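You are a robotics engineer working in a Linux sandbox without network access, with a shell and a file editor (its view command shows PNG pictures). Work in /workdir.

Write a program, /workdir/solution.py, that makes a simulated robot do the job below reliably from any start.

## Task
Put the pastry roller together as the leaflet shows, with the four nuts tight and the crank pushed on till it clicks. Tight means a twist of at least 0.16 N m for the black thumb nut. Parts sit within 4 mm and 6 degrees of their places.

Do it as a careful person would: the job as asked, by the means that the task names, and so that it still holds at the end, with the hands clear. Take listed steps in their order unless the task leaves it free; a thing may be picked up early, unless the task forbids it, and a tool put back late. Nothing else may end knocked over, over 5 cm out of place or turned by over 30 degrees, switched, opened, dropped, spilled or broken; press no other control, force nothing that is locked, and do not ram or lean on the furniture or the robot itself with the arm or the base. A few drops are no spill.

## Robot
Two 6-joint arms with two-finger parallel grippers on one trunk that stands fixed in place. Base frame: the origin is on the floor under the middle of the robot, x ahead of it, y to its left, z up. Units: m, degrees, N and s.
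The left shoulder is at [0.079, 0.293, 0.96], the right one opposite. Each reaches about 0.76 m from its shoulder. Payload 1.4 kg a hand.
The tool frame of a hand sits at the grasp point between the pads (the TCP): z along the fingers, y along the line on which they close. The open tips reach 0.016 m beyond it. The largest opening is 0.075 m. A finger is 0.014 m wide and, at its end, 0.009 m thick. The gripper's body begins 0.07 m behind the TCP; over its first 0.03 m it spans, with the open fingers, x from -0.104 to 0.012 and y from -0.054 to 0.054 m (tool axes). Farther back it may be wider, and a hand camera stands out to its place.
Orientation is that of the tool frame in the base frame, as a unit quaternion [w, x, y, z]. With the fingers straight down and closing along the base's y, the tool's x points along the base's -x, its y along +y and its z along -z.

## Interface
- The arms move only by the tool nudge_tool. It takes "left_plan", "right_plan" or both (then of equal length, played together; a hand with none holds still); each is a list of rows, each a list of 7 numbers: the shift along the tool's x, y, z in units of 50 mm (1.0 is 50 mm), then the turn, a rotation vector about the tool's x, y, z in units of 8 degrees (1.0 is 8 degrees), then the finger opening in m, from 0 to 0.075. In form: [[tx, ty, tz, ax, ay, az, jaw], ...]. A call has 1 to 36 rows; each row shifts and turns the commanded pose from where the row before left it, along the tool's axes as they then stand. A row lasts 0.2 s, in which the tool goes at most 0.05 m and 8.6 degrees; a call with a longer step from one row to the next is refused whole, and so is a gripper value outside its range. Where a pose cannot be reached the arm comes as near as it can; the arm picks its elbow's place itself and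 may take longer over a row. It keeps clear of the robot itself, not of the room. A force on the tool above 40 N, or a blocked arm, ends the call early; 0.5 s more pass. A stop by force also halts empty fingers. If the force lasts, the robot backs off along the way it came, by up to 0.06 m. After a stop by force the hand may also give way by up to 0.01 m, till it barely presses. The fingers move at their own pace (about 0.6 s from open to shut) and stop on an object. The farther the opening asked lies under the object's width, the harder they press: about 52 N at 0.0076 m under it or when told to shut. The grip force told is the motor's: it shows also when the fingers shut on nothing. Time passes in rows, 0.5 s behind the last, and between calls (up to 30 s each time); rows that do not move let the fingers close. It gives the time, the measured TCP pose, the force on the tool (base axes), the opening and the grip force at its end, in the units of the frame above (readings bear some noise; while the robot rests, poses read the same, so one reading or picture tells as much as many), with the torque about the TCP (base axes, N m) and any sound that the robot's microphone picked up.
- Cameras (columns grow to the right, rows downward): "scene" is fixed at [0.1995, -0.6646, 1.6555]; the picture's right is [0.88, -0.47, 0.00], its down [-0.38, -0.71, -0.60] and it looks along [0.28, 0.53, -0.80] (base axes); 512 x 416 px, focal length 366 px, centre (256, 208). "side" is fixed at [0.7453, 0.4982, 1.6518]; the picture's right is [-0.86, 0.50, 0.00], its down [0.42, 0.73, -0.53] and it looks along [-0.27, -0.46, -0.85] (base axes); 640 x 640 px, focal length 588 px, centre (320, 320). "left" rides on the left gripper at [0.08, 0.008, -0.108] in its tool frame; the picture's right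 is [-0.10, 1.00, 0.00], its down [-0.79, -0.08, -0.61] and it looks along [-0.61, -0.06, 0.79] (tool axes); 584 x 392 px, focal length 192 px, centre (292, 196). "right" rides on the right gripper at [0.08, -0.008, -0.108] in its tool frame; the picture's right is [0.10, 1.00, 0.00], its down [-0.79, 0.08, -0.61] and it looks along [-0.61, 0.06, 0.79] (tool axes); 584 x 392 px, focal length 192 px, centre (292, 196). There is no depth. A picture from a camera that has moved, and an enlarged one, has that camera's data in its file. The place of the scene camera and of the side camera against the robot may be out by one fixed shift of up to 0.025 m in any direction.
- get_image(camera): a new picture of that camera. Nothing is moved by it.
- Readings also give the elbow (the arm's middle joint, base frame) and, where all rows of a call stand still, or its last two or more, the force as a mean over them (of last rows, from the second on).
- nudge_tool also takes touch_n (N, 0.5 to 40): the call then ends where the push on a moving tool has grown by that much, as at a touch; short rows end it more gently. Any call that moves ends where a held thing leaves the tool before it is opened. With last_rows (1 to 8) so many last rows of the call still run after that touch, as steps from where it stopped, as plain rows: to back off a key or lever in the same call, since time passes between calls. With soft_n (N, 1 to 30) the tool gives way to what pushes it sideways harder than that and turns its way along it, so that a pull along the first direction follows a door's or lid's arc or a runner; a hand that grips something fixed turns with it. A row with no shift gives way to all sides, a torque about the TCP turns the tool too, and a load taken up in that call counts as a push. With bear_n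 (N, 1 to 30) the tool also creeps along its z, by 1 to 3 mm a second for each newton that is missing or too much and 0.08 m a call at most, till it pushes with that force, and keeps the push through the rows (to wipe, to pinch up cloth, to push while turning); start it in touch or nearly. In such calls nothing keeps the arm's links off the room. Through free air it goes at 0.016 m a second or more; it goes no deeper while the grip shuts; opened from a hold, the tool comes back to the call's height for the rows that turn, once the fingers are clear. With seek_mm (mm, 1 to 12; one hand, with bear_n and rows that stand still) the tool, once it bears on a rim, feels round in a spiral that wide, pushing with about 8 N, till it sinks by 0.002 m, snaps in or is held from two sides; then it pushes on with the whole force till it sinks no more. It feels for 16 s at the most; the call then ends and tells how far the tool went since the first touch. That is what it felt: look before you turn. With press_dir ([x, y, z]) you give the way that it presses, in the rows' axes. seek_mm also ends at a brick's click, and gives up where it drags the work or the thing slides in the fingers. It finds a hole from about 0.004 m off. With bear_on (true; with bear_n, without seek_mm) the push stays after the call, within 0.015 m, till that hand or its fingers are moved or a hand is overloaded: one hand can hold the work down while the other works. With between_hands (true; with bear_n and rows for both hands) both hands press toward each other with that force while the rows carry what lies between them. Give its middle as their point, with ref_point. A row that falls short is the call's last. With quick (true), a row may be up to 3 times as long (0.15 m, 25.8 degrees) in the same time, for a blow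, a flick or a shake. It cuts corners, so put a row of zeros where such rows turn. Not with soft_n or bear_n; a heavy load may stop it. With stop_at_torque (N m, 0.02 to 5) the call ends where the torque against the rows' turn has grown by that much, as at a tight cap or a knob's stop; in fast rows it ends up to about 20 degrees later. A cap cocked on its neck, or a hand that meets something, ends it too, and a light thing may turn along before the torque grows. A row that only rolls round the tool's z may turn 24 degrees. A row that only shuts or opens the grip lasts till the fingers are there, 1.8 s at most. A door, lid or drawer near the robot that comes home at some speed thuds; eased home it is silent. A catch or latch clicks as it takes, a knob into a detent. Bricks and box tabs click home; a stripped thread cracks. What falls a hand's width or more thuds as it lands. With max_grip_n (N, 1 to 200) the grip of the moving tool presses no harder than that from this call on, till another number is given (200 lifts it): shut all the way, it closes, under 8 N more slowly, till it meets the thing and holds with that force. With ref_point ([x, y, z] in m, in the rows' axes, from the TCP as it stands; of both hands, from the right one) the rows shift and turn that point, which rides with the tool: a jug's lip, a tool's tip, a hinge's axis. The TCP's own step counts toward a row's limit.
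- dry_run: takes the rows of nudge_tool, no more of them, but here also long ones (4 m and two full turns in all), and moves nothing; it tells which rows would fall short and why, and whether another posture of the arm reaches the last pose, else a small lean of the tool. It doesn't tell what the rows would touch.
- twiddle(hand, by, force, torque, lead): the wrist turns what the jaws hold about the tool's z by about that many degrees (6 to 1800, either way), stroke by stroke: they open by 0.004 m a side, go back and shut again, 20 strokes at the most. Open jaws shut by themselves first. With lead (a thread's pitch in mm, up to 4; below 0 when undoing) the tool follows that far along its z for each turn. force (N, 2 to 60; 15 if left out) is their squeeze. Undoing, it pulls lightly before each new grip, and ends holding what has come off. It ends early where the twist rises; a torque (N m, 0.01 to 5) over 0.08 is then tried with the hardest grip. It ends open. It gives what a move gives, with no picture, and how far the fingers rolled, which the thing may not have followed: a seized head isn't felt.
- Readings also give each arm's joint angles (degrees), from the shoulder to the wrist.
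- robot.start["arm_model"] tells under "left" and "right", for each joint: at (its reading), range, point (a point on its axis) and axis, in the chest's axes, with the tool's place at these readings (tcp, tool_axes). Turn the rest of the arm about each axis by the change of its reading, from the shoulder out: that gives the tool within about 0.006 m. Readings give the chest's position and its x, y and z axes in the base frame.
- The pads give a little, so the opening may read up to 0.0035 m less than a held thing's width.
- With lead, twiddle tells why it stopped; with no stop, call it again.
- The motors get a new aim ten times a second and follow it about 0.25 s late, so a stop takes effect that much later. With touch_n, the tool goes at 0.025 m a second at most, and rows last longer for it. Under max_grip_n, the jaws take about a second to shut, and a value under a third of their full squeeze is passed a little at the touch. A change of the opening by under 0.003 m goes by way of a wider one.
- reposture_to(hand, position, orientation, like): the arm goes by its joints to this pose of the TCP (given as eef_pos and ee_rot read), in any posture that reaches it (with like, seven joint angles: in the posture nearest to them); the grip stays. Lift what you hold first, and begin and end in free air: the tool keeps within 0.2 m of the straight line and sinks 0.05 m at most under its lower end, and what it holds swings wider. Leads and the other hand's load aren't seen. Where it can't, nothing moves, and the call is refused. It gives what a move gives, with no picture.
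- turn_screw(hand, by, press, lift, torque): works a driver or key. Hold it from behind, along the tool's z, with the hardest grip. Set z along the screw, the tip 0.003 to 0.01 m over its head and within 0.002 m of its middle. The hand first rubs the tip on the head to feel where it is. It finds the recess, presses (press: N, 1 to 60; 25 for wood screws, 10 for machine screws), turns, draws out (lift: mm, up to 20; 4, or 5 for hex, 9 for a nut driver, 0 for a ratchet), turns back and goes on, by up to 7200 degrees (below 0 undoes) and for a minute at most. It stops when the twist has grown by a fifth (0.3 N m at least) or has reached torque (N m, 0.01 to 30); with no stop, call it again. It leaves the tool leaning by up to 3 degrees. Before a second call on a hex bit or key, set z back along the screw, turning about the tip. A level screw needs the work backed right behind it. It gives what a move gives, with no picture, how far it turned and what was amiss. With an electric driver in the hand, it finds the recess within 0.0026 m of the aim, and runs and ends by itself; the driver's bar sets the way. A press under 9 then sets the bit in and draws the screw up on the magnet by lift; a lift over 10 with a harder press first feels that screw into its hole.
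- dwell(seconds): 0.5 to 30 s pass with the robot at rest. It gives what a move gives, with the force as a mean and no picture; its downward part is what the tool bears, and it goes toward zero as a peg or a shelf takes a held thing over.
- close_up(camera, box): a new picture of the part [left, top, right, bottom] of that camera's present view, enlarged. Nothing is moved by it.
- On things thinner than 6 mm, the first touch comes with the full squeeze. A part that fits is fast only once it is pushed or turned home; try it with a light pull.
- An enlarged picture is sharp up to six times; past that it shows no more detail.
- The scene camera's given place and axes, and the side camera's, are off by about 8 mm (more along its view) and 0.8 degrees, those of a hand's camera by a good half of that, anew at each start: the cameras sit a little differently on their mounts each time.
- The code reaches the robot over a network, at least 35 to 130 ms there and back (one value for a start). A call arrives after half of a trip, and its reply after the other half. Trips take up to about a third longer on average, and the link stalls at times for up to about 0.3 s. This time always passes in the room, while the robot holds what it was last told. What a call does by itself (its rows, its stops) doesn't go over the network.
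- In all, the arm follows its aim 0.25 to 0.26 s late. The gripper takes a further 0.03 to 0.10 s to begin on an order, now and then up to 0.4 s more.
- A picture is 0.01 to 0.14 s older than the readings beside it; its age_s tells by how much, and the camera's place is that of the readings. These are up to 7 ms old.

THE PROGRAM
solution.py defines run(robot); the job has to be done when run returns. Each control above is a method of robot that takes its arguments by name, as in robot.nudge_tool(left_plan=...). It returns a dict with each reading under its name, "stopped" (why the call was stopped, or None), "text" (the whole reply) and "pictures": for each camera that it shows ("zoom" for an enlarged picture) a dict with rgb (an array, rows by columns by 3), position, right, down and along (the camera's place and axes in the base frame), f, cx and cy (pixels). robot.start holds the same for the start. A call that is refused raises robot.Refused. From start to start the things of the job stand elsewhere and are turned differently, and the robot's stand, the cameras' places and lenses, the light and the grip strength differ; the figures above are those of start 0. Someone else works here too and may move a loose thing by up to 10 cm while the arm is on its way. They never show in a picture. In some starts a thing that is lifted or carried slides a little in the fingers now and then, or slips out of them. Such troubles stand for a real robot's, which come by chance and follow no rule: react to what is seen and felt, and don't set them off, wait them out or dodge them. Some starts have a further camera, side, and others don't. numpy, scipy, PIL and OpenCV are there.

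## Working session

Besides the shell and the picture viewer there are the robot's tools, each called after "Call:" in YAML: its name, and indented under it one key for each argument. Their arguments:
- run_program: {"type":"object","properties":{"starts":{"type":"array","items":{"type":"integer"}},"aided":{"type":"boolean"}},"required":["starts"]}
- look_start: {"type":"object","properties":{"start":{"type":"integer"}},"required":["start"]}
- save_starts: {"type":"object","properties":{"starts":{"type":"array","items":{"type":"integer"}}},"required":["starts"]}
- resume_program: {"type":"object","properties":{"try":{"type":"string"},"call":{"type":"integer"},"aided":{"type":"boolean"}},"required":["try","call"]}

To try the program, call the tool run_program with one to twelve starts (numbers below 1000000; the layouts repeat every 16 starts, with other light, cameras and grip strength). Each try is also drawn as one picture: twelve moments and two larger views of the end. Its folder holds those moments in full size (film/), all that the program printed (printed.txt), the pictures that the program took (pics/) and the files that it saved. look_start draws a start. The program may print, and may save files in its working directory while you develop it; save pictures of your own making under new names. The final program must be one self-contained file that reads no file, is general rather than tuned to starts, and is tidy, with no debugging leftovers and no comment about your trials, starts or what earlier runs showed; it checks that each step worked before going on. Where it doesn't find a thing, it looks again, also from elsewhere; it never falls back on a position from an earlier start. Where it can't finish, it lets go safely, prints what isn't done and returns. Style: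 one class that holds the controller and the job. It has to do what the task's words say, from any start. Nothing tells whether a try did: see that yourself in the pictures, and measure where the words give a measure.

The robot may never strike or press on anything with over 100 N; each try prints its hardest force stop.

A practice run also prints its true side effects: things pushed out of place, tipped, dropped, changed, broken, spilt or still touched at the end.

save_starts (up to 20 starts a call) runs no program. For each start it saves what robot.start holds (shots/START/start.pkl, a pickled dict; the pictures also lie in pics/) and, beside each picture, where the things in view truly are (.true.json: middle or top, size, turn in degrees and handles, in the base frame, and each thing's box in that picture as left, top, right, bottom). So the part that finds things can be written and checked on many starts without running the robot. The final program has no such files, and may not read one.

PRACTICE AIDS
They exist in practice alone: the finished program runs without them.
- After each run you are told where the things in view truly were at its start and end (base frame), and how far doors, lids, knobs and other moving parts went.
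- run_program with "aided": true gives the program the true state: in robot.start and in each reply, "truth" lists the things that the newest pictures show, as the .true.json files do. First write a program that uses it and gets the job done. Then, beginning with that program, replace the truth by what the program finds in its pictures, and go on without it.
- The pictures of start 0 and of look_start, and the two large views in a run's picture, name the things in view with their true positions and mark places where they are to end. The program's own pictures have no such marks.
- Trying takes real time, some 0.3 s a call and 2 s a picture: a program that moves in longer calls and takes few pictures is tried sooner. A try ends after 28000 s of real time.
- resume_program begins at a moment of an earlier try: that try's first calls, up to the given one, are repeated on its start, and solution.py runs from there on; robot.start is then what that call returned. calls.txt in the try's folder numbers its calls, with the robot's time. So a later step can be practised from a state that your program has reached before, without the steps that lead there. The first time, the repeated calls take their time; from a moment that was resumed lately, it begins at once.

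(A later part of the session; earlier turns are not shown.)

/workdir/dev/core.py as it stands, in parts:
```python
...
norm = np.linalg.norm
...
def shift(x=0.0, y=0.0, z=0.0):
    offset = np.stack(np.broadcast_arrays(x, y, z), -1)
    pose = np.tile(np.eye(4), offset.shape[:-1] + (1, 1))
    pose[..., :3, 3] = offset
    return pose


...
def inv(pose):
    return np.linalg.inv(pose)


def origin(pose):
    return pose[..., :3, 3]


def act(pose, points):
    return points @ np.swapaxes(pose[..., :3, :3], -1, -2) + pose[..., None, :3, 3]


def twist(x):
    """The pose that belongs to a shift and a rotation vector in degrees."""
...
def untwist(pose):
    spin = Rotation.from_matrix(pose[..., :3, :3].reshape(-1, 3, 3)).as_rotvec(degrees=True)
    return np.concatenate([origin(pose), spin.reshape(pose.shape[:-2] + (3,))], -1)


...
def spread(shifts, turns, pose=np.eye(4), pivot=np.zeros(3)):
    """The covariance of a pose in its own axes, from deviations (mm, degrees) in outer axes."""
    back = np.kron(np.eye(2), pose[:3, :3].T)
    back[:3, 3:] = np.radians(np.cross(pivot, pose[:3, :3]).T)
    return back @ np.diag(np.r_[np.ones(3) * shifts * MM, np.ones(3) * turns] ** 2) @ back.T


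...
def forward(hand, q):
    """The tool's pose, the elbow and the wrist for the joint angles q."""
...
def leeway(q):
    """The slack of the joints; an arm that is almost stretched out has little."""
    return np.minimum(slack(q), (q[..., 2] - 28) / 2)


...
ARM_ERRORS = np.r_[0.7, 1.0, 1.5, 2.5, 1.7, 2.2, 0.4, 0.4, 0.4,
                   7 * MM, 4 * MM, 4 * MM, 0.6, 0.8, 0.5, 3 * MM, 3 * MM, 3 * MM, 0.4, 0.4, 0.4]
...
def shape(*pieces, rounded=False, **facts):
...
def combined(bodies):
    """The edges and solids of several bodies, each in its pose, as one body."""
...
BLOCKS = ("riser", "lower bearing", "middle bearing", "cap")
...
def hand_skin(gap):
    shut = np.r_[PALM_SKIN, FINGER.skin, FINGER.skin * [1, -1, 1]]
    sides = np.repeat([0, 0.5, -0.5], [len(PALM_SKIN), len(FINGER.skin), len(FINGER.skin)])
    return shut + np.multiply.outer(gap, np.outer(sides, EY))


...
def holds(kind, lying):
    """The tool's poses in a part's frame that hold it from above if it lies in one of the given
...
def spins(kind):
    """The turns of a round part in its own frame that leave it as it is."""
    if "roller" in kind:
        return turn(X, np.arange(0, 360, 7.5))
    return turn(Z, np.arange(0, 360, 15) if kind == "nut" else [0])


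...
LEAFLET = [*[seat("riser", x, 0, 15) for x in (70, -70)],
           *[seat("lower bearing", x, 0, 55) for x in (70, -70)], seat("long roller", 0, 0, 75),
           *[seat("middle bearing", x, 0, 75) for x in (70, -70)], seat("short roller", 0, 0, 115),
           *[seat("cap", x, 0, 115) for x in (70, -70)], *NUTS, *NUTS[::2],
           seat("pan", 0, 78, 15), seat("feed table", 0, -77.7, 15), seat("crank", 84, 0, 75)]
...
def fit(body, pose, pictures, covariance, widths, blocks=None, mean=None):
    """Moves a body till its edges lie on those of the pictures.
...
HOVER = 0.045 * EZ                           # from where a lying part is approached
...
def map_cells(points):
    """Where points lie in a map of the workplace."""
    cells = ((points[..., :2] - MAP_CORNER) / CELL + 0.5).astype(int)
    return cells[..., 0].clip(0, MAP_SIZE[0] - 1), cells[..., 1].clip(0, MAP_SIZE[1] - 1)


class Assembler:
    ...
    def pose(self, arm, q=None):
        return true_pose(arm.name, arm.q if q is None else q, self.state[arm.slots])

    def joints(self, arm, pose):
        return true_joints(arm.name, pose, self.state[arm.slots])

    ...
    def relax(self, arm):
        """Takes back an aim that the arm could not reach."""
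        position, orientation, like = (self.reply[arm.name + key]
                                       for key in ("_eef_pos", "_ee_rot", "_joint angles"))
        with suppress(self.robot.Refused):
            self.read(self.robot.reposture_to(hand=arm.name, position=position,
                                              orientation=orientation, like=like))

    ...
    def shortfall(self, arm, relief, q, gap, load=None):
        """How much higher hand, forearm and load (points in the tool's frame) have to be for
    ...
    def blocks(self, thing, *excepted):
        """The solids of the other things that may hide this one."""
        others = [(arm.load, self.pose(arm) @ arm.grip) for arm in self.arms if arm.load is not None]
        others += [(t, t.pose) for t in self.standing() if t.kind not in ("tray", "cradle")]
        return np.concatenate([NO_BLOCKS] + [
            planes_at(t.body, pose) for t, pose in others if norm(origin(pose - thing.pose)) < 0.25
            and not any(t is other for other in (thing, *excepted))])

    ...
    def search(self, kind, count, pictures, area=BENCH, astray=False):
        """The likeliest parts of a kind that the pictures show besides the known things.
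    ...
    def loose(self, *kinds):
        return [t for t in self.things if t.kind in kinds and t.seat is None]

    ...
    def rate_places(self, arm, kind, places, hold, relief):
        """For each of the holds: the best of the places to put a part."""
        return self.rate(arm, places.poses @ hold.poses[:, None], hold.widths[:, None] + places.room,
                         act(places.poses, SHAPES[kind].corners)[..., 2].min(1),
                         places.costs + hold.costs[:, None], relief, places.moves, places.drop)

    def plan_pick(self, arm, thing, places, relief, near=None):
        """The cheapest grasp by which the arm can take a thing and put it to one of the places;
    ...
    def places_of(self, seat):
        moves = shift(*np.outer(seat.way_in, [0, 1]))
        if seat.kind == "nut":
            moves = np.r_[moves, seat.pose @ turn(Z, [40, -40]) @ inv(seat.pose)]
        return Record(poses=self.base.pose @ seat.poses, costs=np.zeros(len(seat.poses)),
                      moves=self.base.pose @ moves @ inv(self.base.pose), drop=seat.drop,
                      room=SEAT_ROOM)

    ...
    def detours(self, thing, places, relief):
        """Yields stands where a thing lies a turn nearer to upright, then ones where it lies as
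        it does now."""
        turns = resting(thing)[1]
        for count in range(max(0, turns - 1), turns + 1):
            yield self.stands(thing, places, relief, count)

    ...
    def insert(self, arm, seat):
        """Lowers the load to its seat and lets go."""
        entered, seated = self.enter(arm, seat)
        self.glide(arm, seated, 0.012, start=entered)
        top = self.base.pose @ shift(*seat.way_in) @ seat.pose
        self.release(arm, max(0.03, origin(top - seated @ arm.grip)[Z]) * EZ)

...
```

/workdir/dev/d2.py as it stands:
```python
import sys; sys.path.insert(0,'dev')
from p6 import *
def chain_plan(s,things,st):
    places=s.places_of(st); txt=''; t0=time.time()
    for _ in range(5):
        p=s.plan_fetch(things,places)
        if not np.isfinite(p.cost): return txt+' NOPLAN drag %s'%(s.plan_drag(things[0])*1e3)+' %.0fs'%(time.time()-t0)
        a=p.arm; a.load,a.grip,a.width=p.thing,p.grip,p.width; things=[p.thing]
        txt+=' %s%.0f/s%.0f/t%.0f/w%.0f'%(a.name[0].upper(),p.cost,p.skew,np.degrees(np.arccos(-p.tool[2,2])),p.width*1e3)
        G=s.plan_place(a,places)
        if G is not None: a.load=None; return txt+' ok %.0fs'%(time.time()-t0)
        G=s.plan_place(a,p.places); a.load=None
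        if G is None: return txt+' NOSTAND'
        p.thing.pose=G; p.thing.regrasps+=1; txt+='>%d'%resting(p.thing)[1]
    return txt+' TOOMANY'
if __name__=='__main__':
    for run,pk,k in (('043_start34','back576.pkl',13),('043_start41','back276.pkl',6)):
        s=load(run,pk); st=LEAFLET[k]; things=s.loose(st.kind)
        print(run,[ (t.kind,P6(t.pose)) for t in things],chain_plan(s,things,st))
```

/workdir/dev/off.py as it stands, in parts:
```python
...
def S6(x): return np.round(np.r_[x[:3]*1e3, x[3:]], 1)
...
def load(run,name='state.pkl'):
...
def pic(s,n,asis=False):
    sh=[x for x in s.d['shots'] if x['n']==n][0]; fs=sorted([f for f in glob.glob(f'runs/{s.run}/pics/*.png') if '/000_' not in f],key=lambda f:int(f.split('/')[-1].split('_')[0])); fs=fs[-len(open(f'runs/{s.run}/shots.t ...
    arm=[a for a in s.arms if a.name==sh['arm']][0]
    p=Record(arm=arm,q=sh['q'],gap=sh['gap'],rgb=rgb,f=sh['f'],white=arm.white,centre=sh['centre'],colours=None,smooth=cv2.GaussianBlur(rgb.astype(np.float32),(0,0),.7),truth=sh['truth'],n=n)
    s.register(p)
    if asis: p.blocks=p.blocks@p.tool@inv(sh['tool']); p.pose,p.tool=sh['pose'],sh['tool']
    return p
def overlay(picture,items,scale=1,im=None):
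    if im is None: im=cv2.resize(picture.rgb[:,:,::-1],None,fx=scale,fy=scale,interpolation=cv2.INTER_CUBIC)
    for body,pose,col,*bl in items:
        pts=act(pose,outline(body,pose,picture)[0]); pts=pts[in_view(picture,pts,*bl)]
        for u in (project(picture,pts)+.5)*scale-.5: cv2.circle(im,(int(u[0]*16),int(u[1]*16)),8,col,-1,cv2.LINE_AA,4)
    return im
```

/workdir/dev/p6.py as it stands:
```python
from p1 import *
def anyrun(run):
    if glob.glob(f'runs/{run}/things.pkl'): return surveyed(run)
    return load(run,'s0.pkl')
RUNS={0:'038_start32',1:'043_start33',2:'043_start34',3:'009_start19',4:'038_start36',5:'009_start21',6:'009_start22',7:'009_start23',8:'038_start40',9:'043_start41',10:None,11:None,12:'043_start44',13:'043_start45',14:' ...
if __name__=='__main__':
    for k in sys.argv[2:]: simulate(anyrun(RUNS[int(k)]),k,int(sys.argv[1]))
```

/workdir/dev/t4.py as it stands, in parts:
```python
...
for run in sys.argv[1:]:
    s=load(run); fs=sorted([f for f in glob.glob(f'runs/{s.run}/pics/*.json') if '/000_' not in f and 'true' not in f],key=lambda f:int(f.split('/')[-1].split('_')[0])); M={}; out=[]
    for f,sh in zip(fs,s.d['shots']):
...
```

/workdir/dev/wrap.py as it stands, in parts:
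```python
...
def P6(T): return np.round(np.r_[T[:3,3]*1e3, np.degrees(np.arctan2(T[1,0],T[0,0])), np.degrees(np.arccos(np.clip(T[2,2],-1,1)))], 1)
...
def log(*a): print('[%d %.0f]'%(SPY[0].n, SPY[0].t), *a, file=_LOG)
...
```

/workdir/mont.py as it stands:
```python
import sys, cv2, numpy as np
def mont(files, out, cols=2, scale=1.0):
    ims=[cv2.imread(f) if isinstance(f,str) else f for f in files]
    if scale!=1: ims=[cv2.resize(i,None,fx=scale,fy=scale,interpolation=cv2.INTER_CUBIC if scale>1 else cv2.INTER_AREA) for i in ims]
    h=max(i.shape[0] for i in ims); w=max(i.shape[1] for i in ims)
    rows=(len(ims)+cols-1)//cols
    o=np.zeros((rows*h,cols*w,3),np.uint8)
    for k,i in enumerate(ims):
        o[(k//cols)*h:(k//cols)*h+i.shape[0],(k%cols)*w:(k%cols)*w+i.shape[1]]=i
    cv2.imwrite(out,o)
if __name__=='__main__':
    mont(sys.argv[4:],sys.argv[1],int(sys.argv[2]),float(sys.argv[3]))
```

View /tmp/m.jpg

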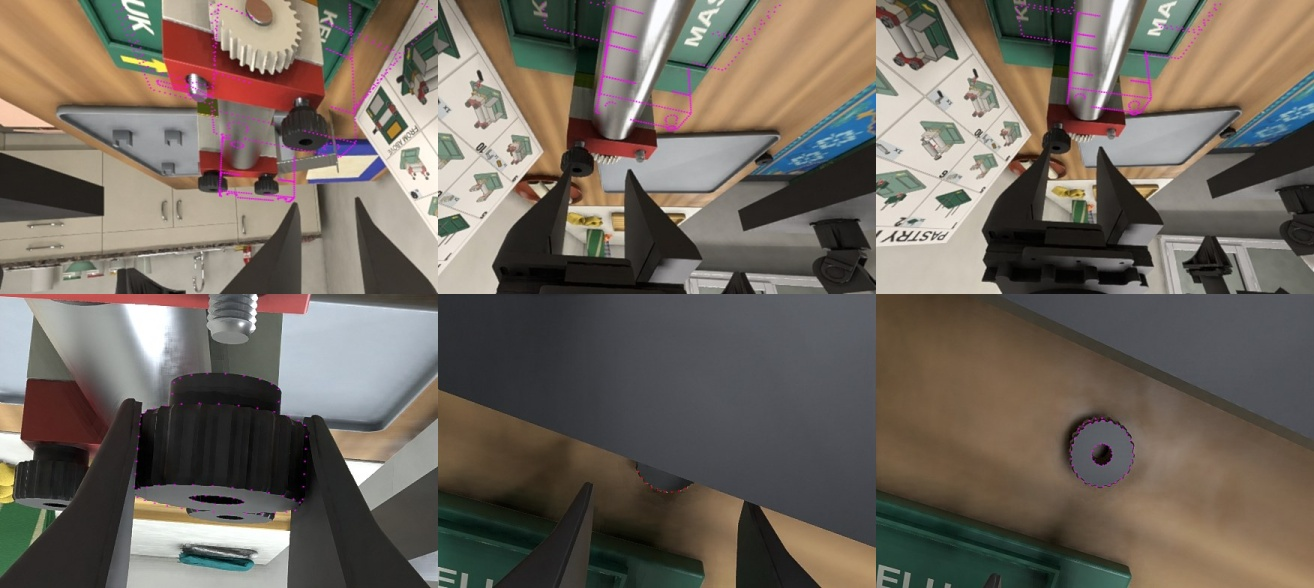

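```bash
cd /workdir && cat > dev/d5.py <<'EOF'
import sys,json; sys.path.insert(0,'dev')
from off import *
s=load('046_start58','back655.pkl' if glob.glob('runs/046_start58/back655.pkl') else 'back647.pkl')
fs=sorted([f for f in glob.glob(f'runs/{s.run}/pics/*.json') if '/000_' not in f],key=lambda f:int(f.split('/')[-1].split('_')[0]))
ns=[int(x) for x in open(f'runs/{s.run}/shots.txt')]
print(len(fs),len(ns))
for sh in s.d['shots'][-26:]:
    j=json.load(open(fs[ns.index(sh['n'])]))
    if sh['n']==599: print(j)
    arm=[a for a in s.arms if a.name==sh['arm']][0]
    cam=shift(*j['position']); cam[:3,:3]=np.c_[j['right'],j['down'],j['along']]
    print(sh['n'],sh['arm'],sh['q'].round(1),S6(untwist(inv(forward(sh['arm'],sh['q'])[0]@arm.mount)@cam)),'%.0f'%sh['f'],sh['centre'].round(),j.get('age_s'))
for a in s.arms: print(a.name,s.state[a.slots]/ARM_ERRORS)
EOF
python3 dev/d5.py
```

```text
190 190
587 right [ 24.4  46.4  49.1  80.1  -0.2 -19.6] [ 3.   1.   1.6 -0.2  0.1  0.2] 381 [297. 254.] 0.037
591 left [ 13.6   8.5 146.9  32.3 -44.  -95.5] [-3.5  3.4 -8.9 -0.3  0.1  0.1] 437 [336. 369.] 0.026
596 left [ 12.2   9.9 144.   34.5 -43.4 -97.6] [-3.3  3.  -8.8 -0.4 -0.   0.1] 1151 [323. 300.] 0.029
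598 left [-38.1  60.9  32.9  56.8 -29.7 -39.8] [-3.2  3.6 -7.9 -0.2  0.1  0.2] 1151 [322. 305.] 0.034
{'position': [0.4255, -0.0304, 0.9422], 'right': [-0.0993, 0.9916, 0.0822], 'down': [0.2094, -0.0599, 0.976], 'along': [0.9728, 0.1142, -0.2018], 'f': 192.1, 'cx': 292.0, 'cy': 196.0, 'age_s': 0.014}
599 left [-38.1  60.9  32.9  56.8 -29.7 -39.8] [-3.2  3.7 -7.9 -0.2  0.1  0.2] 192 [292. 196.] 0.014
602 left [-37.8  59.4  36.7  53.2 -29.3 -38.9] [-3.8  3.4 -7.6 -0.3  0.1  0.1] 1153 [322. 319.] 0.02
603 left [-37.8  59.4  36.7  53.2 -29.3 -38.9] [-4.2  3.2 -7.7 -0.4  0.   0.1] 192 [292. 196.] 0.043
606 left [-37.7  58.9  37.5  52.9 -29.1 -39. ] [-3.1  2.7 -8.  -0.1  0.1  0.3] 1153 [322. 319.] 0.025
607 left [-37.7  58.9  37.5  52.9 -29.1 -39. ] [-3.1  2.4 -7.9 -0.1  0.1  0.3] 192 [292. 196.] 0.015
614 left [-24.6  66.2  21.3  64.6  34.5  38.7] [-3.2  2.5 -7.9  0.   0.  -0.1] 290 [441. 296.] 0.026
617 right [20.6 29.3 53.7 76.4 -5.6 20.7] [ 3.3  1.3  1.6 -0.2  0.1  0.2] 192 [292. 196.] 0.035
618 right [20.6 29.3 53.7 76.4 -5.6 20.7] [ 3.3  1.3  1.6 -0.2  0.1  0.2] 400 [279. 408.] 0.037
620 right [31.1 38.3 41.8 65.8  4.3 27.8] [ 3.2  1.4  1.5 -0.3  0.1  0.1] 438 [428. 446.] 0.042
623 right [ 26.9  57.6  25.3  66.4 -22.7 -46.5] [ 3.2  0.4  1.6 -0.2  0.1  0.2] 247 [209. 251.] 0.025
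625 right [21.5 31.3 51.6 79.9 -5.2 20.8] [ 2.9  1.   1.6 -0.1  0.   0.2] 192 [292. 196.] 0.026
626 right [21.5 31.3 51.6 79.9 -5.2 20.8] [ 2.8 -0.3  1.9  0.3 -0.1  0.1] 377 [276. 385.] 0.045
628 right [30.1 40.7 38.6 66.6  3.9 27.3] [ 3.3  1.2  1.6 -0.2  0.1  0.2] 419 [425. 427.] 0.043
631 right [ 27.1  58.   26.   66.5 -21.4 -43. ] [ 2.7  1.9  1.4 -0.4 -0.   0. ] 213 [259. 217.] 0.02
633 right [21.  30.6 51.7 78.6 -5.9 20.4] [ 3.2  0.7  1.5 -0.1  0.1  0.1] 192 [292. 196.] 0.031
634 right [21.  30.6 51.7 78.6 -5.9 20.4] [ 2.9 -0.7  2.   0.3 -0.   0.1] 391 [282. 398.] 0.017
636 right [30.5 40.2 39.8 66.8  4.1 27.6] [ 3.3  1.   1.9 -0.2  0.1  0.1] 445 [420. 453.] 0.025
639 right [ 26.6  57.7  25.6  66.  -22.7 -46.5] [ 3.5  0.4  1.7 -0.1  0.1  0.2] 247 [208. 251.] 0.015
641 right [21.3 30.6 52.6 78.7 -5.4 20.8] [ 3.3  0.7  1.6 -0.2  0.1  0.2] 192 [292. 196.] 0.022
642 right [21.3 30.6 52.6 78.7 -5.4 20.8] [ 2.9 -0.4  1.4  0.3 -0.   0.2] 381 [278. 388.] 0.035
644 right [30.1 39.7 40.2 66.3  3.9 27.8] [ 3.7  1.2  1.4 -0.2  0.1  0.2] 432 [424. 441.] 0.036
647 right [ 26.8  58.4  24.9  66.9 -22.4 -46.6] [ 2.7  1.9  1.1 -0.4 -0.1 -0. ] 240 [219. 244.] 0.036
left [-1.67  1.02 -0.29 -1.1  -0.97  0.3   1.1   1.25 -0.52 -1.89  0.11  0.2  -0.92 -2.05 -0.88 -0.53  0.11 -1.82  0.91 -0.41  0.07]
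right [-0.96 -0.68 -0.03  2.29 -0.55 -0.42  2.22 -0.37  1.07  1.89 -0.1  -0.23 -1.55 -0.42 -0.46 -0.14 -0.08 -0.2   0.15 -0.8  -0.01]
```

```bash
cd /workdir && export OMP_NUM_THREADS=1 && cat > dev/d6.py <<'EOF'
import sys,json; sys.path.insert(0,'dev')
from off import *
s=load('046_start58','back647.pkl')
fs=sorted([f for f in glob.glob(f'runs/{s.run}/pics/*.png') if '/000_' not in f],key=lambda f:int(f.split('/')[-1].split('_')[0]))
built=[t for t in s.things if t.home and t.kind in BLOCKS]
body=combined([(s.base.body,np.eye(4))]+[(t.body,t.seat) for t in built])
ims=[]
for n in (614,623):
    p=pic(s,n); rng=np.random.default_rng(0); best=None; base=s.base.pose
    for k in range(120):
        d=rng.normal(0,1,6)*[.015,.015,.015,2,2,2]
        start=p.tool@twist(d)@inv(p.tool)@base
        f=fit(body,start,[p],spread(15,3),(10,6,3,1.5,.7),s.blocks(s.base,*built))
        if best is None or f.score>best.score: best=f
    tool=base@inv(best.pose)@p.tool
    print(n,best.score,'tool err (tool axes)',S6(untwist(inv(p.tool)@tool)),'world',origin(tool-p.tool)*1e3,'q',p.q,'->',s.joints(p.arm,tool))
    ims.append(overlay(p,[(body,base,(255,0,255),s.blocks(s.base,*built)),(body,best.pose,(0,255,0),s.blocks(s.base,*built))],1.1))
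cv2.imwrite('/tmp/m.jpg',np.hstack(ims))
EOF
python3 dev/d6.py
```

```text
614 0.5040070431822652 tool err (tool axes) [-24.5   8.3 -16.9  -2.3  -3.2   2.8] world [10.47 -3.45 28.86] q [-24.6  66.2  21.3  64.6  34.5  38.7] -> [-24.37  67.51  13.74  66.25  34.87  39.16]
623 0.5634430776780881 tool err (tool axes) [32.7 22.9 14.8 -3.7  2.9  2.2] world [-24.29 -14.4  -31.85] q [ 26.9  57.6  25.3  66.4 -22.7 -46.5] -> [ 26.56  49.76  46.33  58.55 -23.22 -46.77]
```

View /tmp/m.jpg

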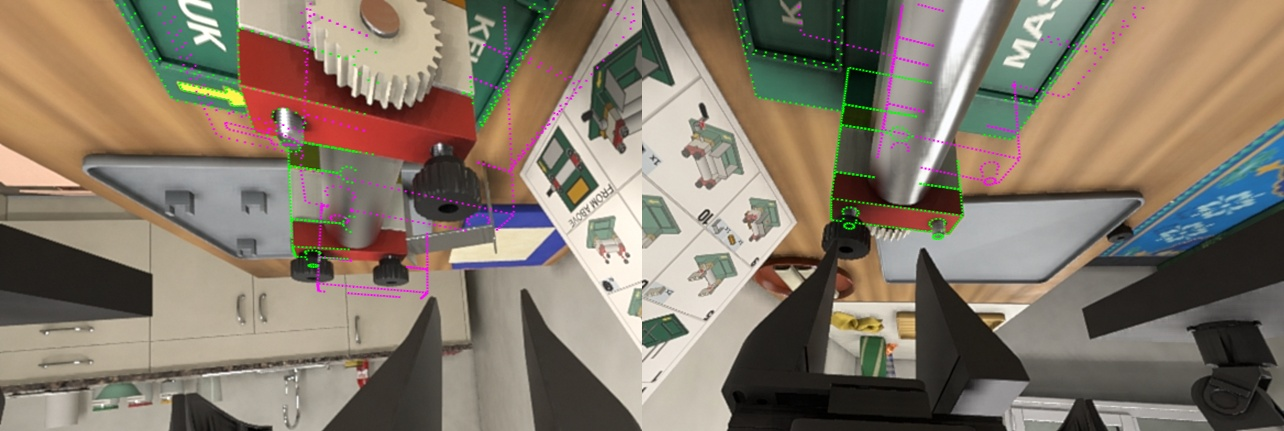

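```bash
cd /workdir && cat > dev/st2.py <<'EOF'
import re,glob,sys,os,pickle,numpy as np
sys.path.insert(0,'dev')
np.set_printoptions(linewidth=200,suppress=True,precision=1)
R=[]
for f in sorted(glob.glob('runs/0*/log.txt')):
    if int(f[5:8])<30: continue
    d=os.path.dirname(f); pk=sorted(glob.glob(d+'/*.pkl'),key=os.path.getmtime)
    if not pk: continue
    try: sh={x['n']:x for x in pickle.load(open(pk[-1],'rb'))['shots']}
    except Exception as e: continue
    for l in open(f):
        m=re.search(r'base (\w+) pic (\d+) score (\S+) share (\S+) innov \[(.*?)\]',l)
        if m and int(m[2]) in sh and int(m[2])>60:
            R.append((sh[int(m[2])]['q'][2],float(m[3]),float(m[4]),np.linalg.norm([*map(float,m[5].split())][:3]),d[5:],m[1],m[2],'B'))
        m=re.search(r'sight (.*?) pic (\d+) merit (\S+) score \S+ share (\S+) moved \[(.*?)\]',l)
        if m and int(m[2]) in sh:
            R.append((sh[int(m[2])]['q'][2],float(m[3]),float(m[4]),np.linalg.norm([*map(float,m[5].split())][:3]),d[5:],sh[int(m[2])]['arm'],m[2],'S'))
for kind in 'BS':
    A=np.array([r[:4] for r in R if r[-1]==kind and r[2]>.2])
    for a,b in zip((0,24,27,30,33,36,40,45,50,60,80),(24,27,30,33,36,40,45,50,60,80,180)):
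        k=(A[:,0]>=a)&(A[:,0]<b)
        if k.any(): print(kind,a,b,k.sum(),'failed',(A[k,1]<.33).sum(),'innov med %.1f max %.1f'%(np.median(A[k,3]),A[k,3].max()))
for r in sorted(R):
    if r[0]<33 and r[2]>.2: print('%.1f %.2f %.2f %.1f'%r[:4],*r[4:],end=' | ')
EOF
python3 dev/st2.py
```

```text
B 0 24 3 failed 2 innov med 2.1 max 4.7
B 24 27 16 failed 9 innov med 1.5 max 4.7
B 27 30 9 failed 0 innov med 0.9 max 2.0
B 30 33 14 failed 0 innov med 1.4 max 2.3
B 33 36 22 failed 0 innov med 1.2 max 2.5
B 36 40 27 failed 1 innov med 1.6 max 14.5
B 40 45 33 failed 0 innov med 1.5 max 6.4
B 45 50 58 failed 1 innov med 1.5 max 9.4
B 50 60 246 failed 1 innov med 1.5 max 7.8
B 60 80 296 failed 0 innov med 1.5 max 6.7
B 80 180 822 failed 4 innov med 1.3 max 15.8
S 27 30 1 failed 0 innov med 2.9 max 2.9
S 30 33 11 failed 1 innov med 5.3 max 8.2
S 33 36 18 failed 0 innov med 3.6 max 10.6
S 36 40 15 failed 0 innov med 5.0 max 7.7
S 40 45 18 failed 0 innov med 3.7 max 9.8
S 45 50 30 failed 4 innov med 5.1 max 12.2
S 50 60 225 failed 1 innov med 3.3 max 13.2
S 60 80 217 failed 3 innov med 3.0 max 14.1
S 80 180 420 failed 8 innov med 3.0 max 53.4
21.3 0.11 0.57 1.8 046_start58 left 614 B | 21.3 0.12 0.57 4.7 046_start58 left 614 B | 21.7 0.55 0.68 2.1 038_start32 left 541 B | 24.0 0.49 0.69 1.4 046_start66 left 529 B | 24.2 0.46 0.24 3.1 038_start36 left 597 B | 24.9 0.20 0.35 0.5 046_start58 right 647 B | 24.9 0.20 0.35 0.6 046_start58 right 647 B | 25.0 0.51 0.70 1.7 043_start34 left 511 B | 25.3 0.08 0.34 3.6 046_start58 right 623 B | 25.3 0.11 0.35 4.7 046_start58 right 623 B | 25.3 0.54 0.65 0.9 046_start77 left 557 B | 25.5 0.55 0.27 1.3 038_start36 left 609 B | 25.6 0.20 0.34 3.5 046_start58 right 639 B | 25.6 0.21 0.34 3.5 046_start58 right 639 B | 25.7 0.25 0.67 2.6 038_start32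 left 547 B | 26.0 0.20 0.37 0.7 046_start58 right 631 B | 26.0 0.20 0.37 0.7 046_start58 right 631 B | 26.1 0.46 0.40 3.0 046_start64 left 523 B | 26.3 0.60 0.26 0.8 043_start45 left 549 B | 27.1 0.47 0.25 1.7 038_start36 left 603 B | 27.4 0.52 0.40 1.0 046_start59 left 414 B | 27.6 0.60 0.75 0.8 045_start48 left 559 B | 27.9 0.50 0.25 1.4 038_start36 left 612 B | 28.0 0.49 0.67 0.9 043_start45 left 536 B | 29.0 0.50 0.47 0.8 043_start34 left 498 B | 29.5 0.55 0.65 0.5 046_start77 left 546 B | 29.7 0.61 0.73 0.6 045_start48 left 555 B | 29.9 0.54 0.86 2.9 046_start64 right 333 S | 29.9 0.56 0.50 2.0 046_start66 left 504 B | 30.3 0.60 0.73 1.3 045_start48 left 549 B | 31.0 0.59 0.42 0.8 045_start48 left 566 B | 31.2 0.70 0.38 2.0 046_start77 right 871 B | 31.3 0.31 0.47 8.1 045_start48 right 230 S | 31.3 0.56 0.85 8.2 045_start48 right 230 S | 31.3 0.72 1.00 6.5 045_start48 right 230 S | 31.3 0.73 0.88 5.3 045_start48 right 230 S | 31.6 0.57 0.48 1.2 046_start66 left 519 B | 31.7 0.49 0.48 0.7 043_start34 left 501 B | 31.7 0.52 0.75 1.1 046_start64 left 510 B | 31.7 0.59 0.76 1.3 045_start48 left 543 B | 31.7 0.68 0.38 1.4 046_start77 right 865 B | 31.9 0.68 0.40 1.4 046_start77 right 883 B | 32.2 0.49 0.67 2.1 043_start45 left 542 B | 32.2 0.73 1.00 6.2 043_start63 left 219 S | 32.3 0.80 1.00 6.7 038_start47 right 439 S | 32.4 0.54 0.37 1.9 043_start33 left 550 B | 32.4 0.75 1.00 0.2 043_start63 left 222 S | 32.4 0.79 1.00 4.0 045_start48 right 89 S | 32.5 0.51 0.75 2.0 046_start64 left 516 B | 32.5 0.54 0.37 1.6 043_start33 left 532 B | 32.5 0.54 0.65 2.3 046_start77 left 575 B | 32.7 0.56 1.00 2.7 045_start48 right 363 S | 32.7 0.60 0.61 5.1 045_start48 right 363 S | 32.8 0.76 1.00 4.1 043_start45 right 323 S | 
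```

```bash
cd /workdir && export OMP_NUM_THREADS=1 && cat > dev/d7.py <<'EOF'
import sys; sys.path.insert(0,'dev')
from d2 import *
s=load('046_start59','back716.pkl'); st=LEAFLET[16]
relief=s.relief(-1); pl=s.places_of(st); t=s.loose('pan')[0]
for a in s.arms:
    p=s.plan_pick(a,t,pl,relief); print(a.name,p.cost)
a=s.arms[0]; p=s.plan_pick(a,t,pl,relief)
goal=np.array([-42.15,67.89,45.27,23.81,18.62,30.17])
print('tool',P6(p.tool),p.gap,a.gap,a.jaw,'q',s.joints(a,p.tool),'hover',s.joints(a,shift(*HOVER)@p.tool))
for q in (a.q,goal,s.joints(a,p.tool)): print(s.shortfall(a,s.relief(),q,a.jaw)*1e3)
print(chain_plan(s,[t],st))
s=load('046_start72','back765.pkl'); st=LEAFLET[18]; t=s.loose('crank')[0]; print(P6(t.pose),t.regrasps)
for k in range(3): tt=Record(**vars(t)); print(chain_plan(s,[t],st)); vars(t).update(vars(tt))
EOF
python3 dev/d7.py; dev/L 046_start72 740 782 "base (left|right)|search|settle" | cut -c1-150; echo; dev/L 046_start72 470 492 "base (left|right)|search|settle" | cut -c1-150; echo; dev/L 046_start59 560 580 "base (left|right)|search" | cut -c1-150
```

```text
left 16.8021521567623
right 17.02280571559383
tool [ 516.4 -158.7  773.    95.2  133.7] 0.024398536238870207 0.0247 0.024398536238870207 q [-42.18  71.87  47.72  17.35  18.6   30.15] hover [-42.15  67.89  45.27  23.81  18.62  30.17]
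[-23.67 -20.15 -13.14  -1.14]
[-31.37 -27.87  71.41  99.08]
[ 13.59  17.09 116.38 144.06]
 L17/s8/t46/w3 ok 11s
[ 442.8 -609.8  758.4  -98.5    5.9] 0
 NOPLAN drag [-15.53  57.96   0.  ] 3s
 NOPLAN drag [-23.29  86.93   0.  ] 3s
 NOPLAN drag [-42.43  42.43   0.  ] 3s
[740 1638] inspect feed table pic 740 merit 0.64 score 0.64 share 0.97 gap 53.1 moved [0.2 0.2 -3.1 1. -0.4 -0.2] 
[742 1643] inspect feed table pic 742 merit 0.68 score 0.68 share 0.97 gap 53.1 moved [-0.1 0. 0.1 0.2 0.3 0.1] 
[745 1645] inspect feed table pic 745 merit 0.69 score 0.70 share 0.97 gap 53.1 moved [0. -0. -0. -0. -0. 0.] 
[747 1647] ENTER True aim [-0. -77.7 20.8 -0. 0. ] at [-0.1 -77.5 21.9 -0. 0.2] F [-0.1 -0.1 -0.3]
[748 1648] ENTER True aim [-0. -77.7 20.8 -0. 0. ] at [-0.1 -77.5 21.9 -0. 0.2] F [-0.15 0.8 -0.9 ]
[749 1648] release feed table [-0.4 -77.5 22. -0.1 0.3]
[752 1651] SEATED feed table [-0.2 -0.1 -0.2 -0. -0.1 0.1] merits [0.59 0.57 0.49 0.37 0.27 0.19 0.24 0.26]
[752 1651] DUMP 18
[752 1651] STEP 18 crank
[752 1651] DRAG crank [442.3 -610.7 761.8 -90.5 3.7]
[753 1659] shut 0.1
[755 1663] sight crank pic 755 merit 0.57 score 0.57 share 1.00 moved [1.9 -4.2 -2.1 -1.3 0.5 0.7] 
[765 1681] REFIND crank [360. -567.6 760. -89.9 5. ] -> [442.8 -609.8 758.4 -98.5 5.9] 
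[765 1681] SETBACK no grasp for the crank is within reach
[765 1681] STEP 18 crank
[765 1681] DRAG crank [442.8 -609.8 758.4 -98.5 5.9]
[766 1696] shut 0.0
[768 1699] sight crank pic 768 merit 0.50 score 0.50 share 0.89 moved [-1.8 -0.1 0.9 2.8 2.6 -0.1] 
[770 1702] glide True off [2.1 -3.3 3.9 0. -0.6 -0.1] F [4.7, -2.1, 0.5]
[779 1718] REFIND crank [379.4 -544.4 759.2 -98.8 2.4] -> [443.2 -602.9 762.7 -102.6 6.8] 
[779 1718] SETBACK no grasp for the crank is within reach
[779 1718] STEP 18 crank
[779 1718] DRAG crank [443.2 -602.9 762.7 -102.6 6.8]
[780 1733] shut 0.0
[782 1736] sight crank pic 782 merit 0.47 score 0.47 share 0.97 moved [2.4 0.3 -2.5 1.9 2.6 1. ] 

[474 1012] shut 26.5
[475 1019] stroke 70 (70, False) T [-0.07, 0.11, 0.01] F [2.3, 0.7, -0.6] gap 26.5
[480 1032] shut 26.6
[481 1035] STOPPED nudge_tool stopped in row 11 (right hand): the torque grew by the amount asked; the commanded pose is now the measured one
[486 1041] stroke 70 (28, True) T [0.04, 0.15, 0.4] F [-1.0, 0.0, 0.7] gap 26.6
[489 1043] SEATED nut [-1.8 0.7 6. -0.4 -0.6 0. ] merits [0.55 0.67]
[489 1043] SETBACK the nut is not tight
[489 1043] STEP 11 nut
[490 1043] SEATED nut [-0.3 0.2 1.7 0.1 -0.1 0. ] merits [0.58 0.69]

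[570 1128] stroke 70 (np.int64(53), False) T [0.01, -0.22, 0.3] F [1.2, -0.7, -0.5] gap 26.7
[573 1136] glide True off [-5.3 11.5 -2.7 -0.6 -3.1 -0. ] F [-3.4, 7.1, 0.7]
[574 1136] glide True off [-5.4 11. -3.1 -1.1 -3.1 -0. ] F [-3.7, 8.2, 2.0]
[574 1136] settle 2 [-12.9 4.5 3. -0.6 -3.3 0.7] -> [-11.6 3.9 3.1 -1.1 -3.1 -0. ]
[575 1138] shut 0.1
[577 1140] glide True off [2.6 -37.4 8.8 0.6 7.7 2.4] F [-2.1, 0.5, -1.1]
[578 1140] SEATED nut [-0.5 0.6 1.3 0.2 -0.7 -0. ] merits [0.62 0.65]
[578 1140] SETBACK the nut is not tight
[578 1140] STEP 12 nut
[579 1140] SEATED nut [-0.3 0.5 1.4 0.1 -0.7 -0. ] merits [0.56 0.64]
```

```bash
cd /workdir && export OMP_NUM_THREADS=1 && python3 mont.py /tmp/m.jpg 2 1 runs/046_start72/o0755_sight.jpg runs/046_start72/o0768_sight.jpg; cat > dev/d8.py <<'EOF'
import sys; sys.path.insert(0,'dev')
from d2 import *
s=load('046_start72','s18.pkl'); st=LEAFLET[18]; t=s.loose('crank')[0]; print(P6(t.pose),t.regrasps,[ (x.kind,P6(x.pose)) for x in s.loose('tray','cradle')])
relief=s.relief(-1); pl=s.places_of(st)
hold=holds(t.kind,t.pose@spins(t.kind))
for arm in s.arms:
    on=s.rate_places(arm,t.kind,pl,hold,relief).costs
    print(arm.name,'holds',len(on),'onward',np.isfinite(on).sum(),on.min(), 'pick',s.plan_pick(arm,t,pl,relief).cost)
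    for k in np.argsort(on)[:6]: print('    ',on[k].round(1),hold.widths[k],S6(untwist(hold.poses[k])),hold.poses[k][:3,2])
for sd in s.detours(t,pl,relief):
    print('stands',np.isfinite(sd.costs).sum(),np.sort(sd.costs)[:5],[P6(p)[[0,1,3]] for p in sd.poses[:5]])
    for arm in s.arms:
        on=s.rate_places(arm,t.kind,sd,hold,relief).costs
        print(arm.name,'holds',len(on),'onward',np.isfinite(on).sum(), on.min(),'pick',s.plan_pick(arm,t,sd,relief).cost)
EOF
python3 dev/d8.py
```

```text
[ 442.3 -610.7  761.8  -90.5    3.7] 0 [('tray', array([406.9,  57.2, 744.9,  -0.9,   0. ])), ('tray', array([ 397.2, -571.6,  741.8,   -0.5,    0. ])), ('cradle', array([ 353. , -572. ,  772.7,  -90.6,    0.7])), ('cradle', array([ 278.6, -572.3,  773.3,  -90.6,    0.7]))]
left holds 222 onward 0 inf pick inf
     inf 0.051000000000000004 [ 39.5  42.2   4.5 -90.7  90.7  52.4] [ 0.    0.87 -0.5 ]
     inf 0.051000000000000004 [ 39.5  42.9   5.5 -95.8  95.8  47.3] [ 0.    0.79 -0.61]
     inf 0.051000000000000004 [  39.5   43.6    6.4 -100.8  100.8   41.8] [ 0.    0.71 -0.71]
     inf 0.051000000000000004 [  39.5   44.5    7.1 -105.7  105.7   35.9] [ 0.    0.61 -0.79]
     inf 0.051000000000000004 [  39.5   45.5    7.8 -110.4  110.4   29.6] [ 0.    0.5  -0.87]
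     inf 0.051000000000000004 [  39.5   46.6    8.3 -114.9  114.9   22.9] [ 0.    0.38 -0.92]
right holds 222 onward 0 inf pick inf
     inf 0.051000000000000004 [ 39.5  42.2   4.5 -90.7  90.7  52.4] [ 0.    0.87 -0.5 ]
     inf 0.051000000000000004 [ 39.5  42.9   5.5 -95.8  95.8  47.3] [ 0.    0.79 -0.61]
     inf 0.051000000000000004 [  39.5   43.6    6.4 -100.8  100.8   41.8] [ 0.    0.71 -0.71]
     inf 0.051000000000000004 [  39.5   44.5    7.1 -105.7  105.7   35.9] [ 0.    0.61 -0.79]
     inf 0.051000000000000004 [  39.5   45.5    7.8 -110.4  110.4   29.6] [ 0.    0.5  -0.87]
     inf 0.051000000000000004 [  39.5   46.6    8.3 -114.9  114.9   22.9] [ 0.    0.38 -0.92]
stands 0 [inf inf inf inf inf] [array([ 505., -525.,   90.]), array([ 520., -495.,  180.]), array([ 340., -405.,  120.]), array([ 475., -570.,   45.]), array([ 460., -510.,  -90.])]
left holds 222 onward 0 inf pick inf
right holds 222 onward 0 inf pick inf
```

View /tmp/m.jpg

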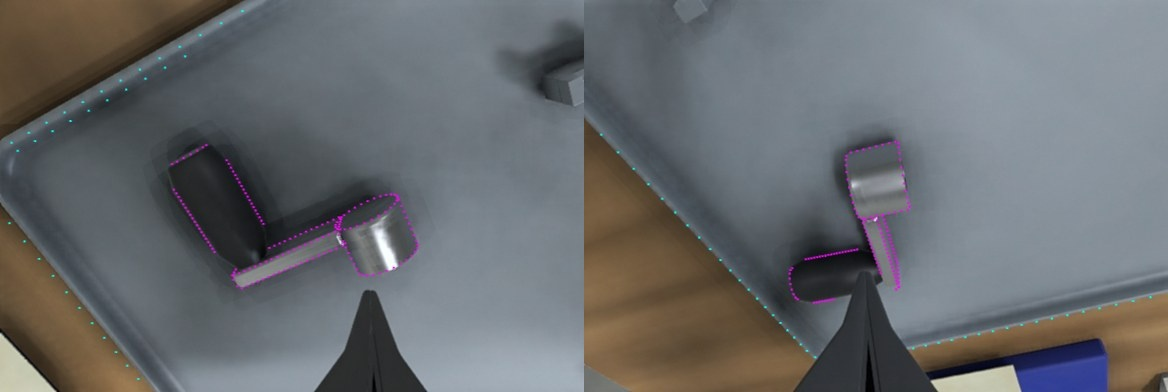

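```bash
cd /workdir && export OMP_NUM_THREADS=1 && cat > dev/d9.py <<'EOF'
import sys; sys.path.insert(0,'dev')
from d2 import *
s=load('046_start72','s18.pkl'); st=LEAFLET[18]; t=s.loose('crank')[0]
relief=s.relief(-1); pl=s.places_of(st)
hold=holds(t.kind,t.pose@spins(t.kind))
print(s.far,[(x.kind,P6(x.pose)[:3]) for x in s.things if x.seat is None])
for arm in s.arms:
    tools=(pl.poses@hold.poses[:,None]); gaps=np.broadcast_to(hold.widths[:,None]+.01,tools.shape[:2])
    ok=tools[...,2,2]<-.5
    room=leeway(s.joints(arm,pl.moves[:,None,None]@tools)).min(0)
    ok2=ok&(room>2)
    idx=np.argwhere(ok2&(gaps>.05)); print(arm.name,ok.sum(),ok2.sum(),len(idx))
    T=tools[tuple(idx.T)]; q=s.joints(arm,T)
    sf=s.shortfall(arm,relief,q,.061)[:,0]
    for k in np.argsort(sf)[:5]:
        hand=act(T[k],hand_skin(.061)); d=relief[map_cells(hand)][:,0]-hand[:,2]; j=d.argmax()
        print('  ',(sf[k]*1e3).round(1),'tilt %.0f'%np.degrees(np.arccos(-T[k][2,2])),'room %.1f'%room[tuple(idx[k])],P6(inv(s.base.pose)@T[k]),'worst',(hand_skin(.061)[j]*1e3).round(),(act(inv(s.base.pose),hand[j:j+1])*1e3).round(),(d[j]*1e3).round(1))
    print((sf<0).sum())
EOF
python3 dev/d9.py
```

```text
0.6324929386093722 [('base', array([ 364.2, -265.3,  742.9])), ('crank', array([ 442.3, -610.7,  761.8])), ('tray', array([406.9,  57.2, 744.9])), ('tray', array([ 397.2, -571.6,  741.8])), ('cradle', array([ 353. , -572. ,  772.7])), ('cradle', array([ 278.6, -572.3,  773.3]))]
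left 3414 591 408
   12.2 tilt 15 room 5.4 [123.5  44.4 116.   90.  165. ] worst [-15. -44. -23.] [[ 80.  36. 142.]] 12.3
   16.0 tilt 23 room 13.4 [123.5  49.3 109.8  90.  157.5] worst [-34. -41. -17.] [[ 82.  24. 139.]] 16.0
   17.3 tilt 38 room 23.1 [123.5  55.9  98.8  90.  142.5] worst [-41. -41. -17.] [[ 82.  33. 137.]] 17.3
   20.2 tilt 38 room 23.3 [123.5  56.7  95.9  90.  142.5] worst [-41. -41. -17.] [[ 82.  34. 134.]] 20.2
   20.5 tilt 15 room 7.9 [123.5  50.1 106.7  90.  165. ] worst [-32. -42. -20.] [[ 81.  25. 134.]] 20.5
0
right 3414 1356 754
   6.9 tilt 0 room 32.6 [123.5  29.9 127.9  90.  180. ] worst [  7. -42. -20.] [[ 81.  37. 148.]] 6.9
   7.2 tilt 8 room 39.8 [123.5  36.5 123.5  90.  172.5] worst [ -6. -44. -23.] [[ 80.  33. 147.]] 7.2
   9.3 tilt 8 room 40.1 [123.5  38.7 121.4  90.  172.5] worst [ -7. -40.  16.] [[ 84.  30. 106.]] 48.0
   9.8 tilt 0 room 34.6 [123.5  37.5 121.5  90.  180. ] worst [-15. -44. -23.] [[ 80.  22. 145.]] 9.8
   11.1 tilt 0 room 33.5 [123.5  30.4 123.7  90.  180. ] worst [  7. -42. -20.] [[ 81.  37. 143.]] 11.1
0
```

```bash
cd /workdir && export OMP_NUM_THREADS=1 && cat >> dev/d9.py <<'EOF'
    L=origin(inv(s.base.pose)@T); tilt=np.degrees(np.arccos(-T[:,2,2]))
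    ks=np.flatnonzero((np.abs(L[:,1])>.046)&(L[:,2]>.085)&(L[:,2]<.11)&(tilt<25))
    for k in ks[np.argsort(sf[ks])][:8]:
        hand=act(T[k],hand_skin(.061)); d=relief[map_cells(hand)][:,0]-hand[:,2]; j=d.argmax()
        print('  >',(sf[k]*1e3).round(1),'tilt %.0f'%tilt[k],'room %.1f'%room[tuple(idx[k])],P6(inv(s.base.pose)@T[k]),'worst',(hand_skin(.061)[j]*1e3).round(),(act(inv(s.base.pose),hand[j:j+1])*1e3).round(),(d[j]*1e3).round(1),q[k].round())
EOF
python3 dev/d9.py | grep ">"; grep -h -A12 "STEP 18" runs/046_start{64,77,66}/log.txt | grep -E "PICK"; grep -h -E "ENTER.*aim \[(9|8)[05]|PUSH|SEATED crank" runs/046_start{64,77,66}/log.txt | cut -c1-140
```

```text
  > 16.0 tilt 23 room 13.4 [123.5  49.3 109.8  90.  157.5] worst [-34. -41. -17.] [[ 82.  24. 139.]] 16.0 [-61.  54.  55.  60. -20. -55.]
  > 20.5 tilt 15 room 7.9 [123.5  50.1 106.7  90.  165. ] worst [-32. -42. -20.] [[ 81.  25. 134.]] 20.5 [-59.  60.  44.  69. -14. -54.]
  > 20.6 tilt 23 room 13.7 [123.5  48.5 105.2  90.  157.5] worst [-34. -41. -17.] [[ 82.  23. 134.]] 20.6 [-61.  54.  55.  59. -20. -55.]
  > 23.4 tilt 23 room 14.1 [123.5  49.6 102.4  90.  157.5] worst [-34. -41. -17.] [[ 82.  24. 131.]] 23.4 [-61.  54.  56.  58. -20. -55.]
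  > 24.4 tilt 15 room 7.9 [123.5  48.5 102.8  90.  165. ] worst [-32. -42. -20.] [[ 81.  23. 130.]] 24.4 [-59.  60.  44.  68. -14. -54.]
  > 25.4 tilt 15 room 8.4 [123.5  51.3 104.   90.  165. ] worst [-34. -41. -17.] [[ 82.  23. 129.]] 25.4 [-59.  59.  45.  68. -14. -54.]
  > 25.9 tilt 23 room 14.8 [123.5  53.9  99.9  90.  157.5] worst [-34. -41. -17.] [[ 82.  29. 129.]] 25.9 [-62.  53.  58.  57. -20. -55.]
  > 26.2 tilt 23 room 14.4 [123.5  52.4 103.6  90.  157.5] worst [-31. -39. -14.] [[ 85.  29. 128.]] 26.2 [-62.  53.  57.  58. -20. -55.]
  > 16.0 tilt 23 room 41.0 [123.5  49.3 109.8  90.  157.5] worst [-34. -41. -17.] [[ 82.  24. 139.]] 16.0 [ 35.   6. 129.  25.  11.  34.]
  > 20.5 tilt 15 room 45.5 [123.5  50.1 106.7  90.  165. ] worst [-32. -42. -20.] [[ 81.  25. 134.]] 20.5 [ 32.  11. 123.  32.   6.  33.]
  > 20.6 tilt 23 room 40.6 [123.5  48.5 105.2  90.  157.5] worst [-34. -41. -17.] [[ 82.  23. 134.]] 20.6 [ 34.   7. 129.  24.  11.  34.]
  > 23.4 tilt 23 room 40.0 [123.5  49.6 102.4  90.  157.5] worst [-34. -41. -17.] [[ 82.  24. 131.]] 23.4 [ 35.   7. 130.  23.  11.  34.]
  > 23.7 tilt 8 room 41.9 [123.5  46.2 105.8  90.  172.5] worst [-15. -44. -23.] [[ 80.  34. 131.]] 23.7 [ 30.  17. 116.  40.   2.  31.]
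  > 24.4 tilt 15 room 45.6 [123.5  48.5 102.8  90.  165. ] worst [-32. -42. -20.] [[ 81.  23. 130.]] 24.4 [ 32.  12. 123.  31.   6.  32.]
  > 25.4 tilt 15 room 45.8 [123.5  51.3 104.   90.  165. ] worst [-34. -41. -17.] [[ 82.  23. 129.]] 25.4 [ 32.  11. 124.  31.   6.  33.]
  > 25.9 tilt 23 room 39.0 [123.5  53.9  99.9  90.  157.5] worst [-34. -41. -17.] [[ 82.  29. 129.]] 25.9 [ 35.   7. 131.  23.  11.  35.]
[833 1855] PICK crank right cost 15.4 skew 0 gap 40 tool [ 552.9 -512.2  771.2 -169.8  152.8] grip [10.  -4.5 12.8]
[847 1877] PICK crank right cost 7.1 skew 0 gap 71 tool [ 527.  -407.4  765.2 -105.8  167.2] grip [39.5 54.2 11.9]
[855 1856] PICK crank right cost 21.8 skew 0 gap 71 tool [ 484.4 -597.3  766.5 -177.5  161.4] grip [39.5 46.6 11.3]
[767 1632] PICK crank right cost 13.9 skew 0 gap 71 tool [ 544.8 -496.2  767.8  179.9  168.7] grip [39.5 50.7 11.7]
[865 1900]   ENTER True aim [90.   0.  75.  -0.   7.5] at [89.6 -0.4 75.6  0.   7.6] F [ 2.23 -0.11 -1.61]
[866 1901]   ENTER True aim [85.   0.  75.  -0.   7.5] at [87.8 -0.5 74.8  0.4  7.5] F [ 1.46  0.39 -0.6 ]
[868 1904] PUSH True 12 mm F [6.26 2.31 2.4 ]
[873 1913] SEATED crank [  1.9   0.5  -1.  -94.8   1.2   1.1] merits [0.24 0.31 0.31 0.37 0.37 0.56 0.57 0.43 0.39 0.39 0.35 0.36]
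[892 1900] PUSH True 6 mm F [ 1.89  0.58 -1.1 ]
[896 1904] SEATED crank [  2.2  -0.7   0.4 -92.3  -0.1   1.6] merits [0.29 0.29 0.26 0.3  0.33 0.62 0.62 0.37 0.34 0.3  0.28 0.29]
[788 1654]   ENTER True aim [90.  -0.  75.   0.  22.5] at [96.9 -0.3 74.9  0.5 22.4] F [ 2.55  2.71 -1.2 ]
[789 1656]   ENTER True aim [90.   0.2 75.1  0.  22.5] at [96.8 -0.8 74.3  0.2 22.5] F [ 1.56  2.83 -1.4 ]
[790 1658]   ENTER True aim [90.   1.1 76.   0.  22.5] at [96.9  1.1 76.2  0.3 22.3] F [ 1.61  2.61 -1.2 ]
[791 1661]   ENTER True aim [90.  -0.7 75.   0.  22.5] at [96.2 -0.9 76.4  0.5 21.9] F [ 1.15 -1.7  -0.51]
[805 1672]   ENTER True aim [90.   1.2 73.5 -0.  22.5] at [95.2  1.4 73.2  0.6 22.5] F [ 0.73  3.73 -0.41]
[806 1674]   ENTER True aim [90.  -0.3 76.2 -0.  22.5] at [92.2  0.6 74.3  0.4 22.9] F [ 0.46  2.97 -0.8 ]
[807 1675]   ENTER True aim [85.  -0.3 76.2 -0.  22.5] at [87.7  0.1 74.2  0.3 22.9] F [ 0.05  2.96 -1.  ]
[810 1678] PUSH True 18 mm F [ 3.45 -1.09 -1.2 ]
[815 1686] SEATED crank [  1.6  -0.1   1.5 -88.3  -1.    0.4] merits [0.41 0.41 0.42 0.45 0.44 0.46 0.72 0.71 0.71 0.48 0.46 0.46]
```

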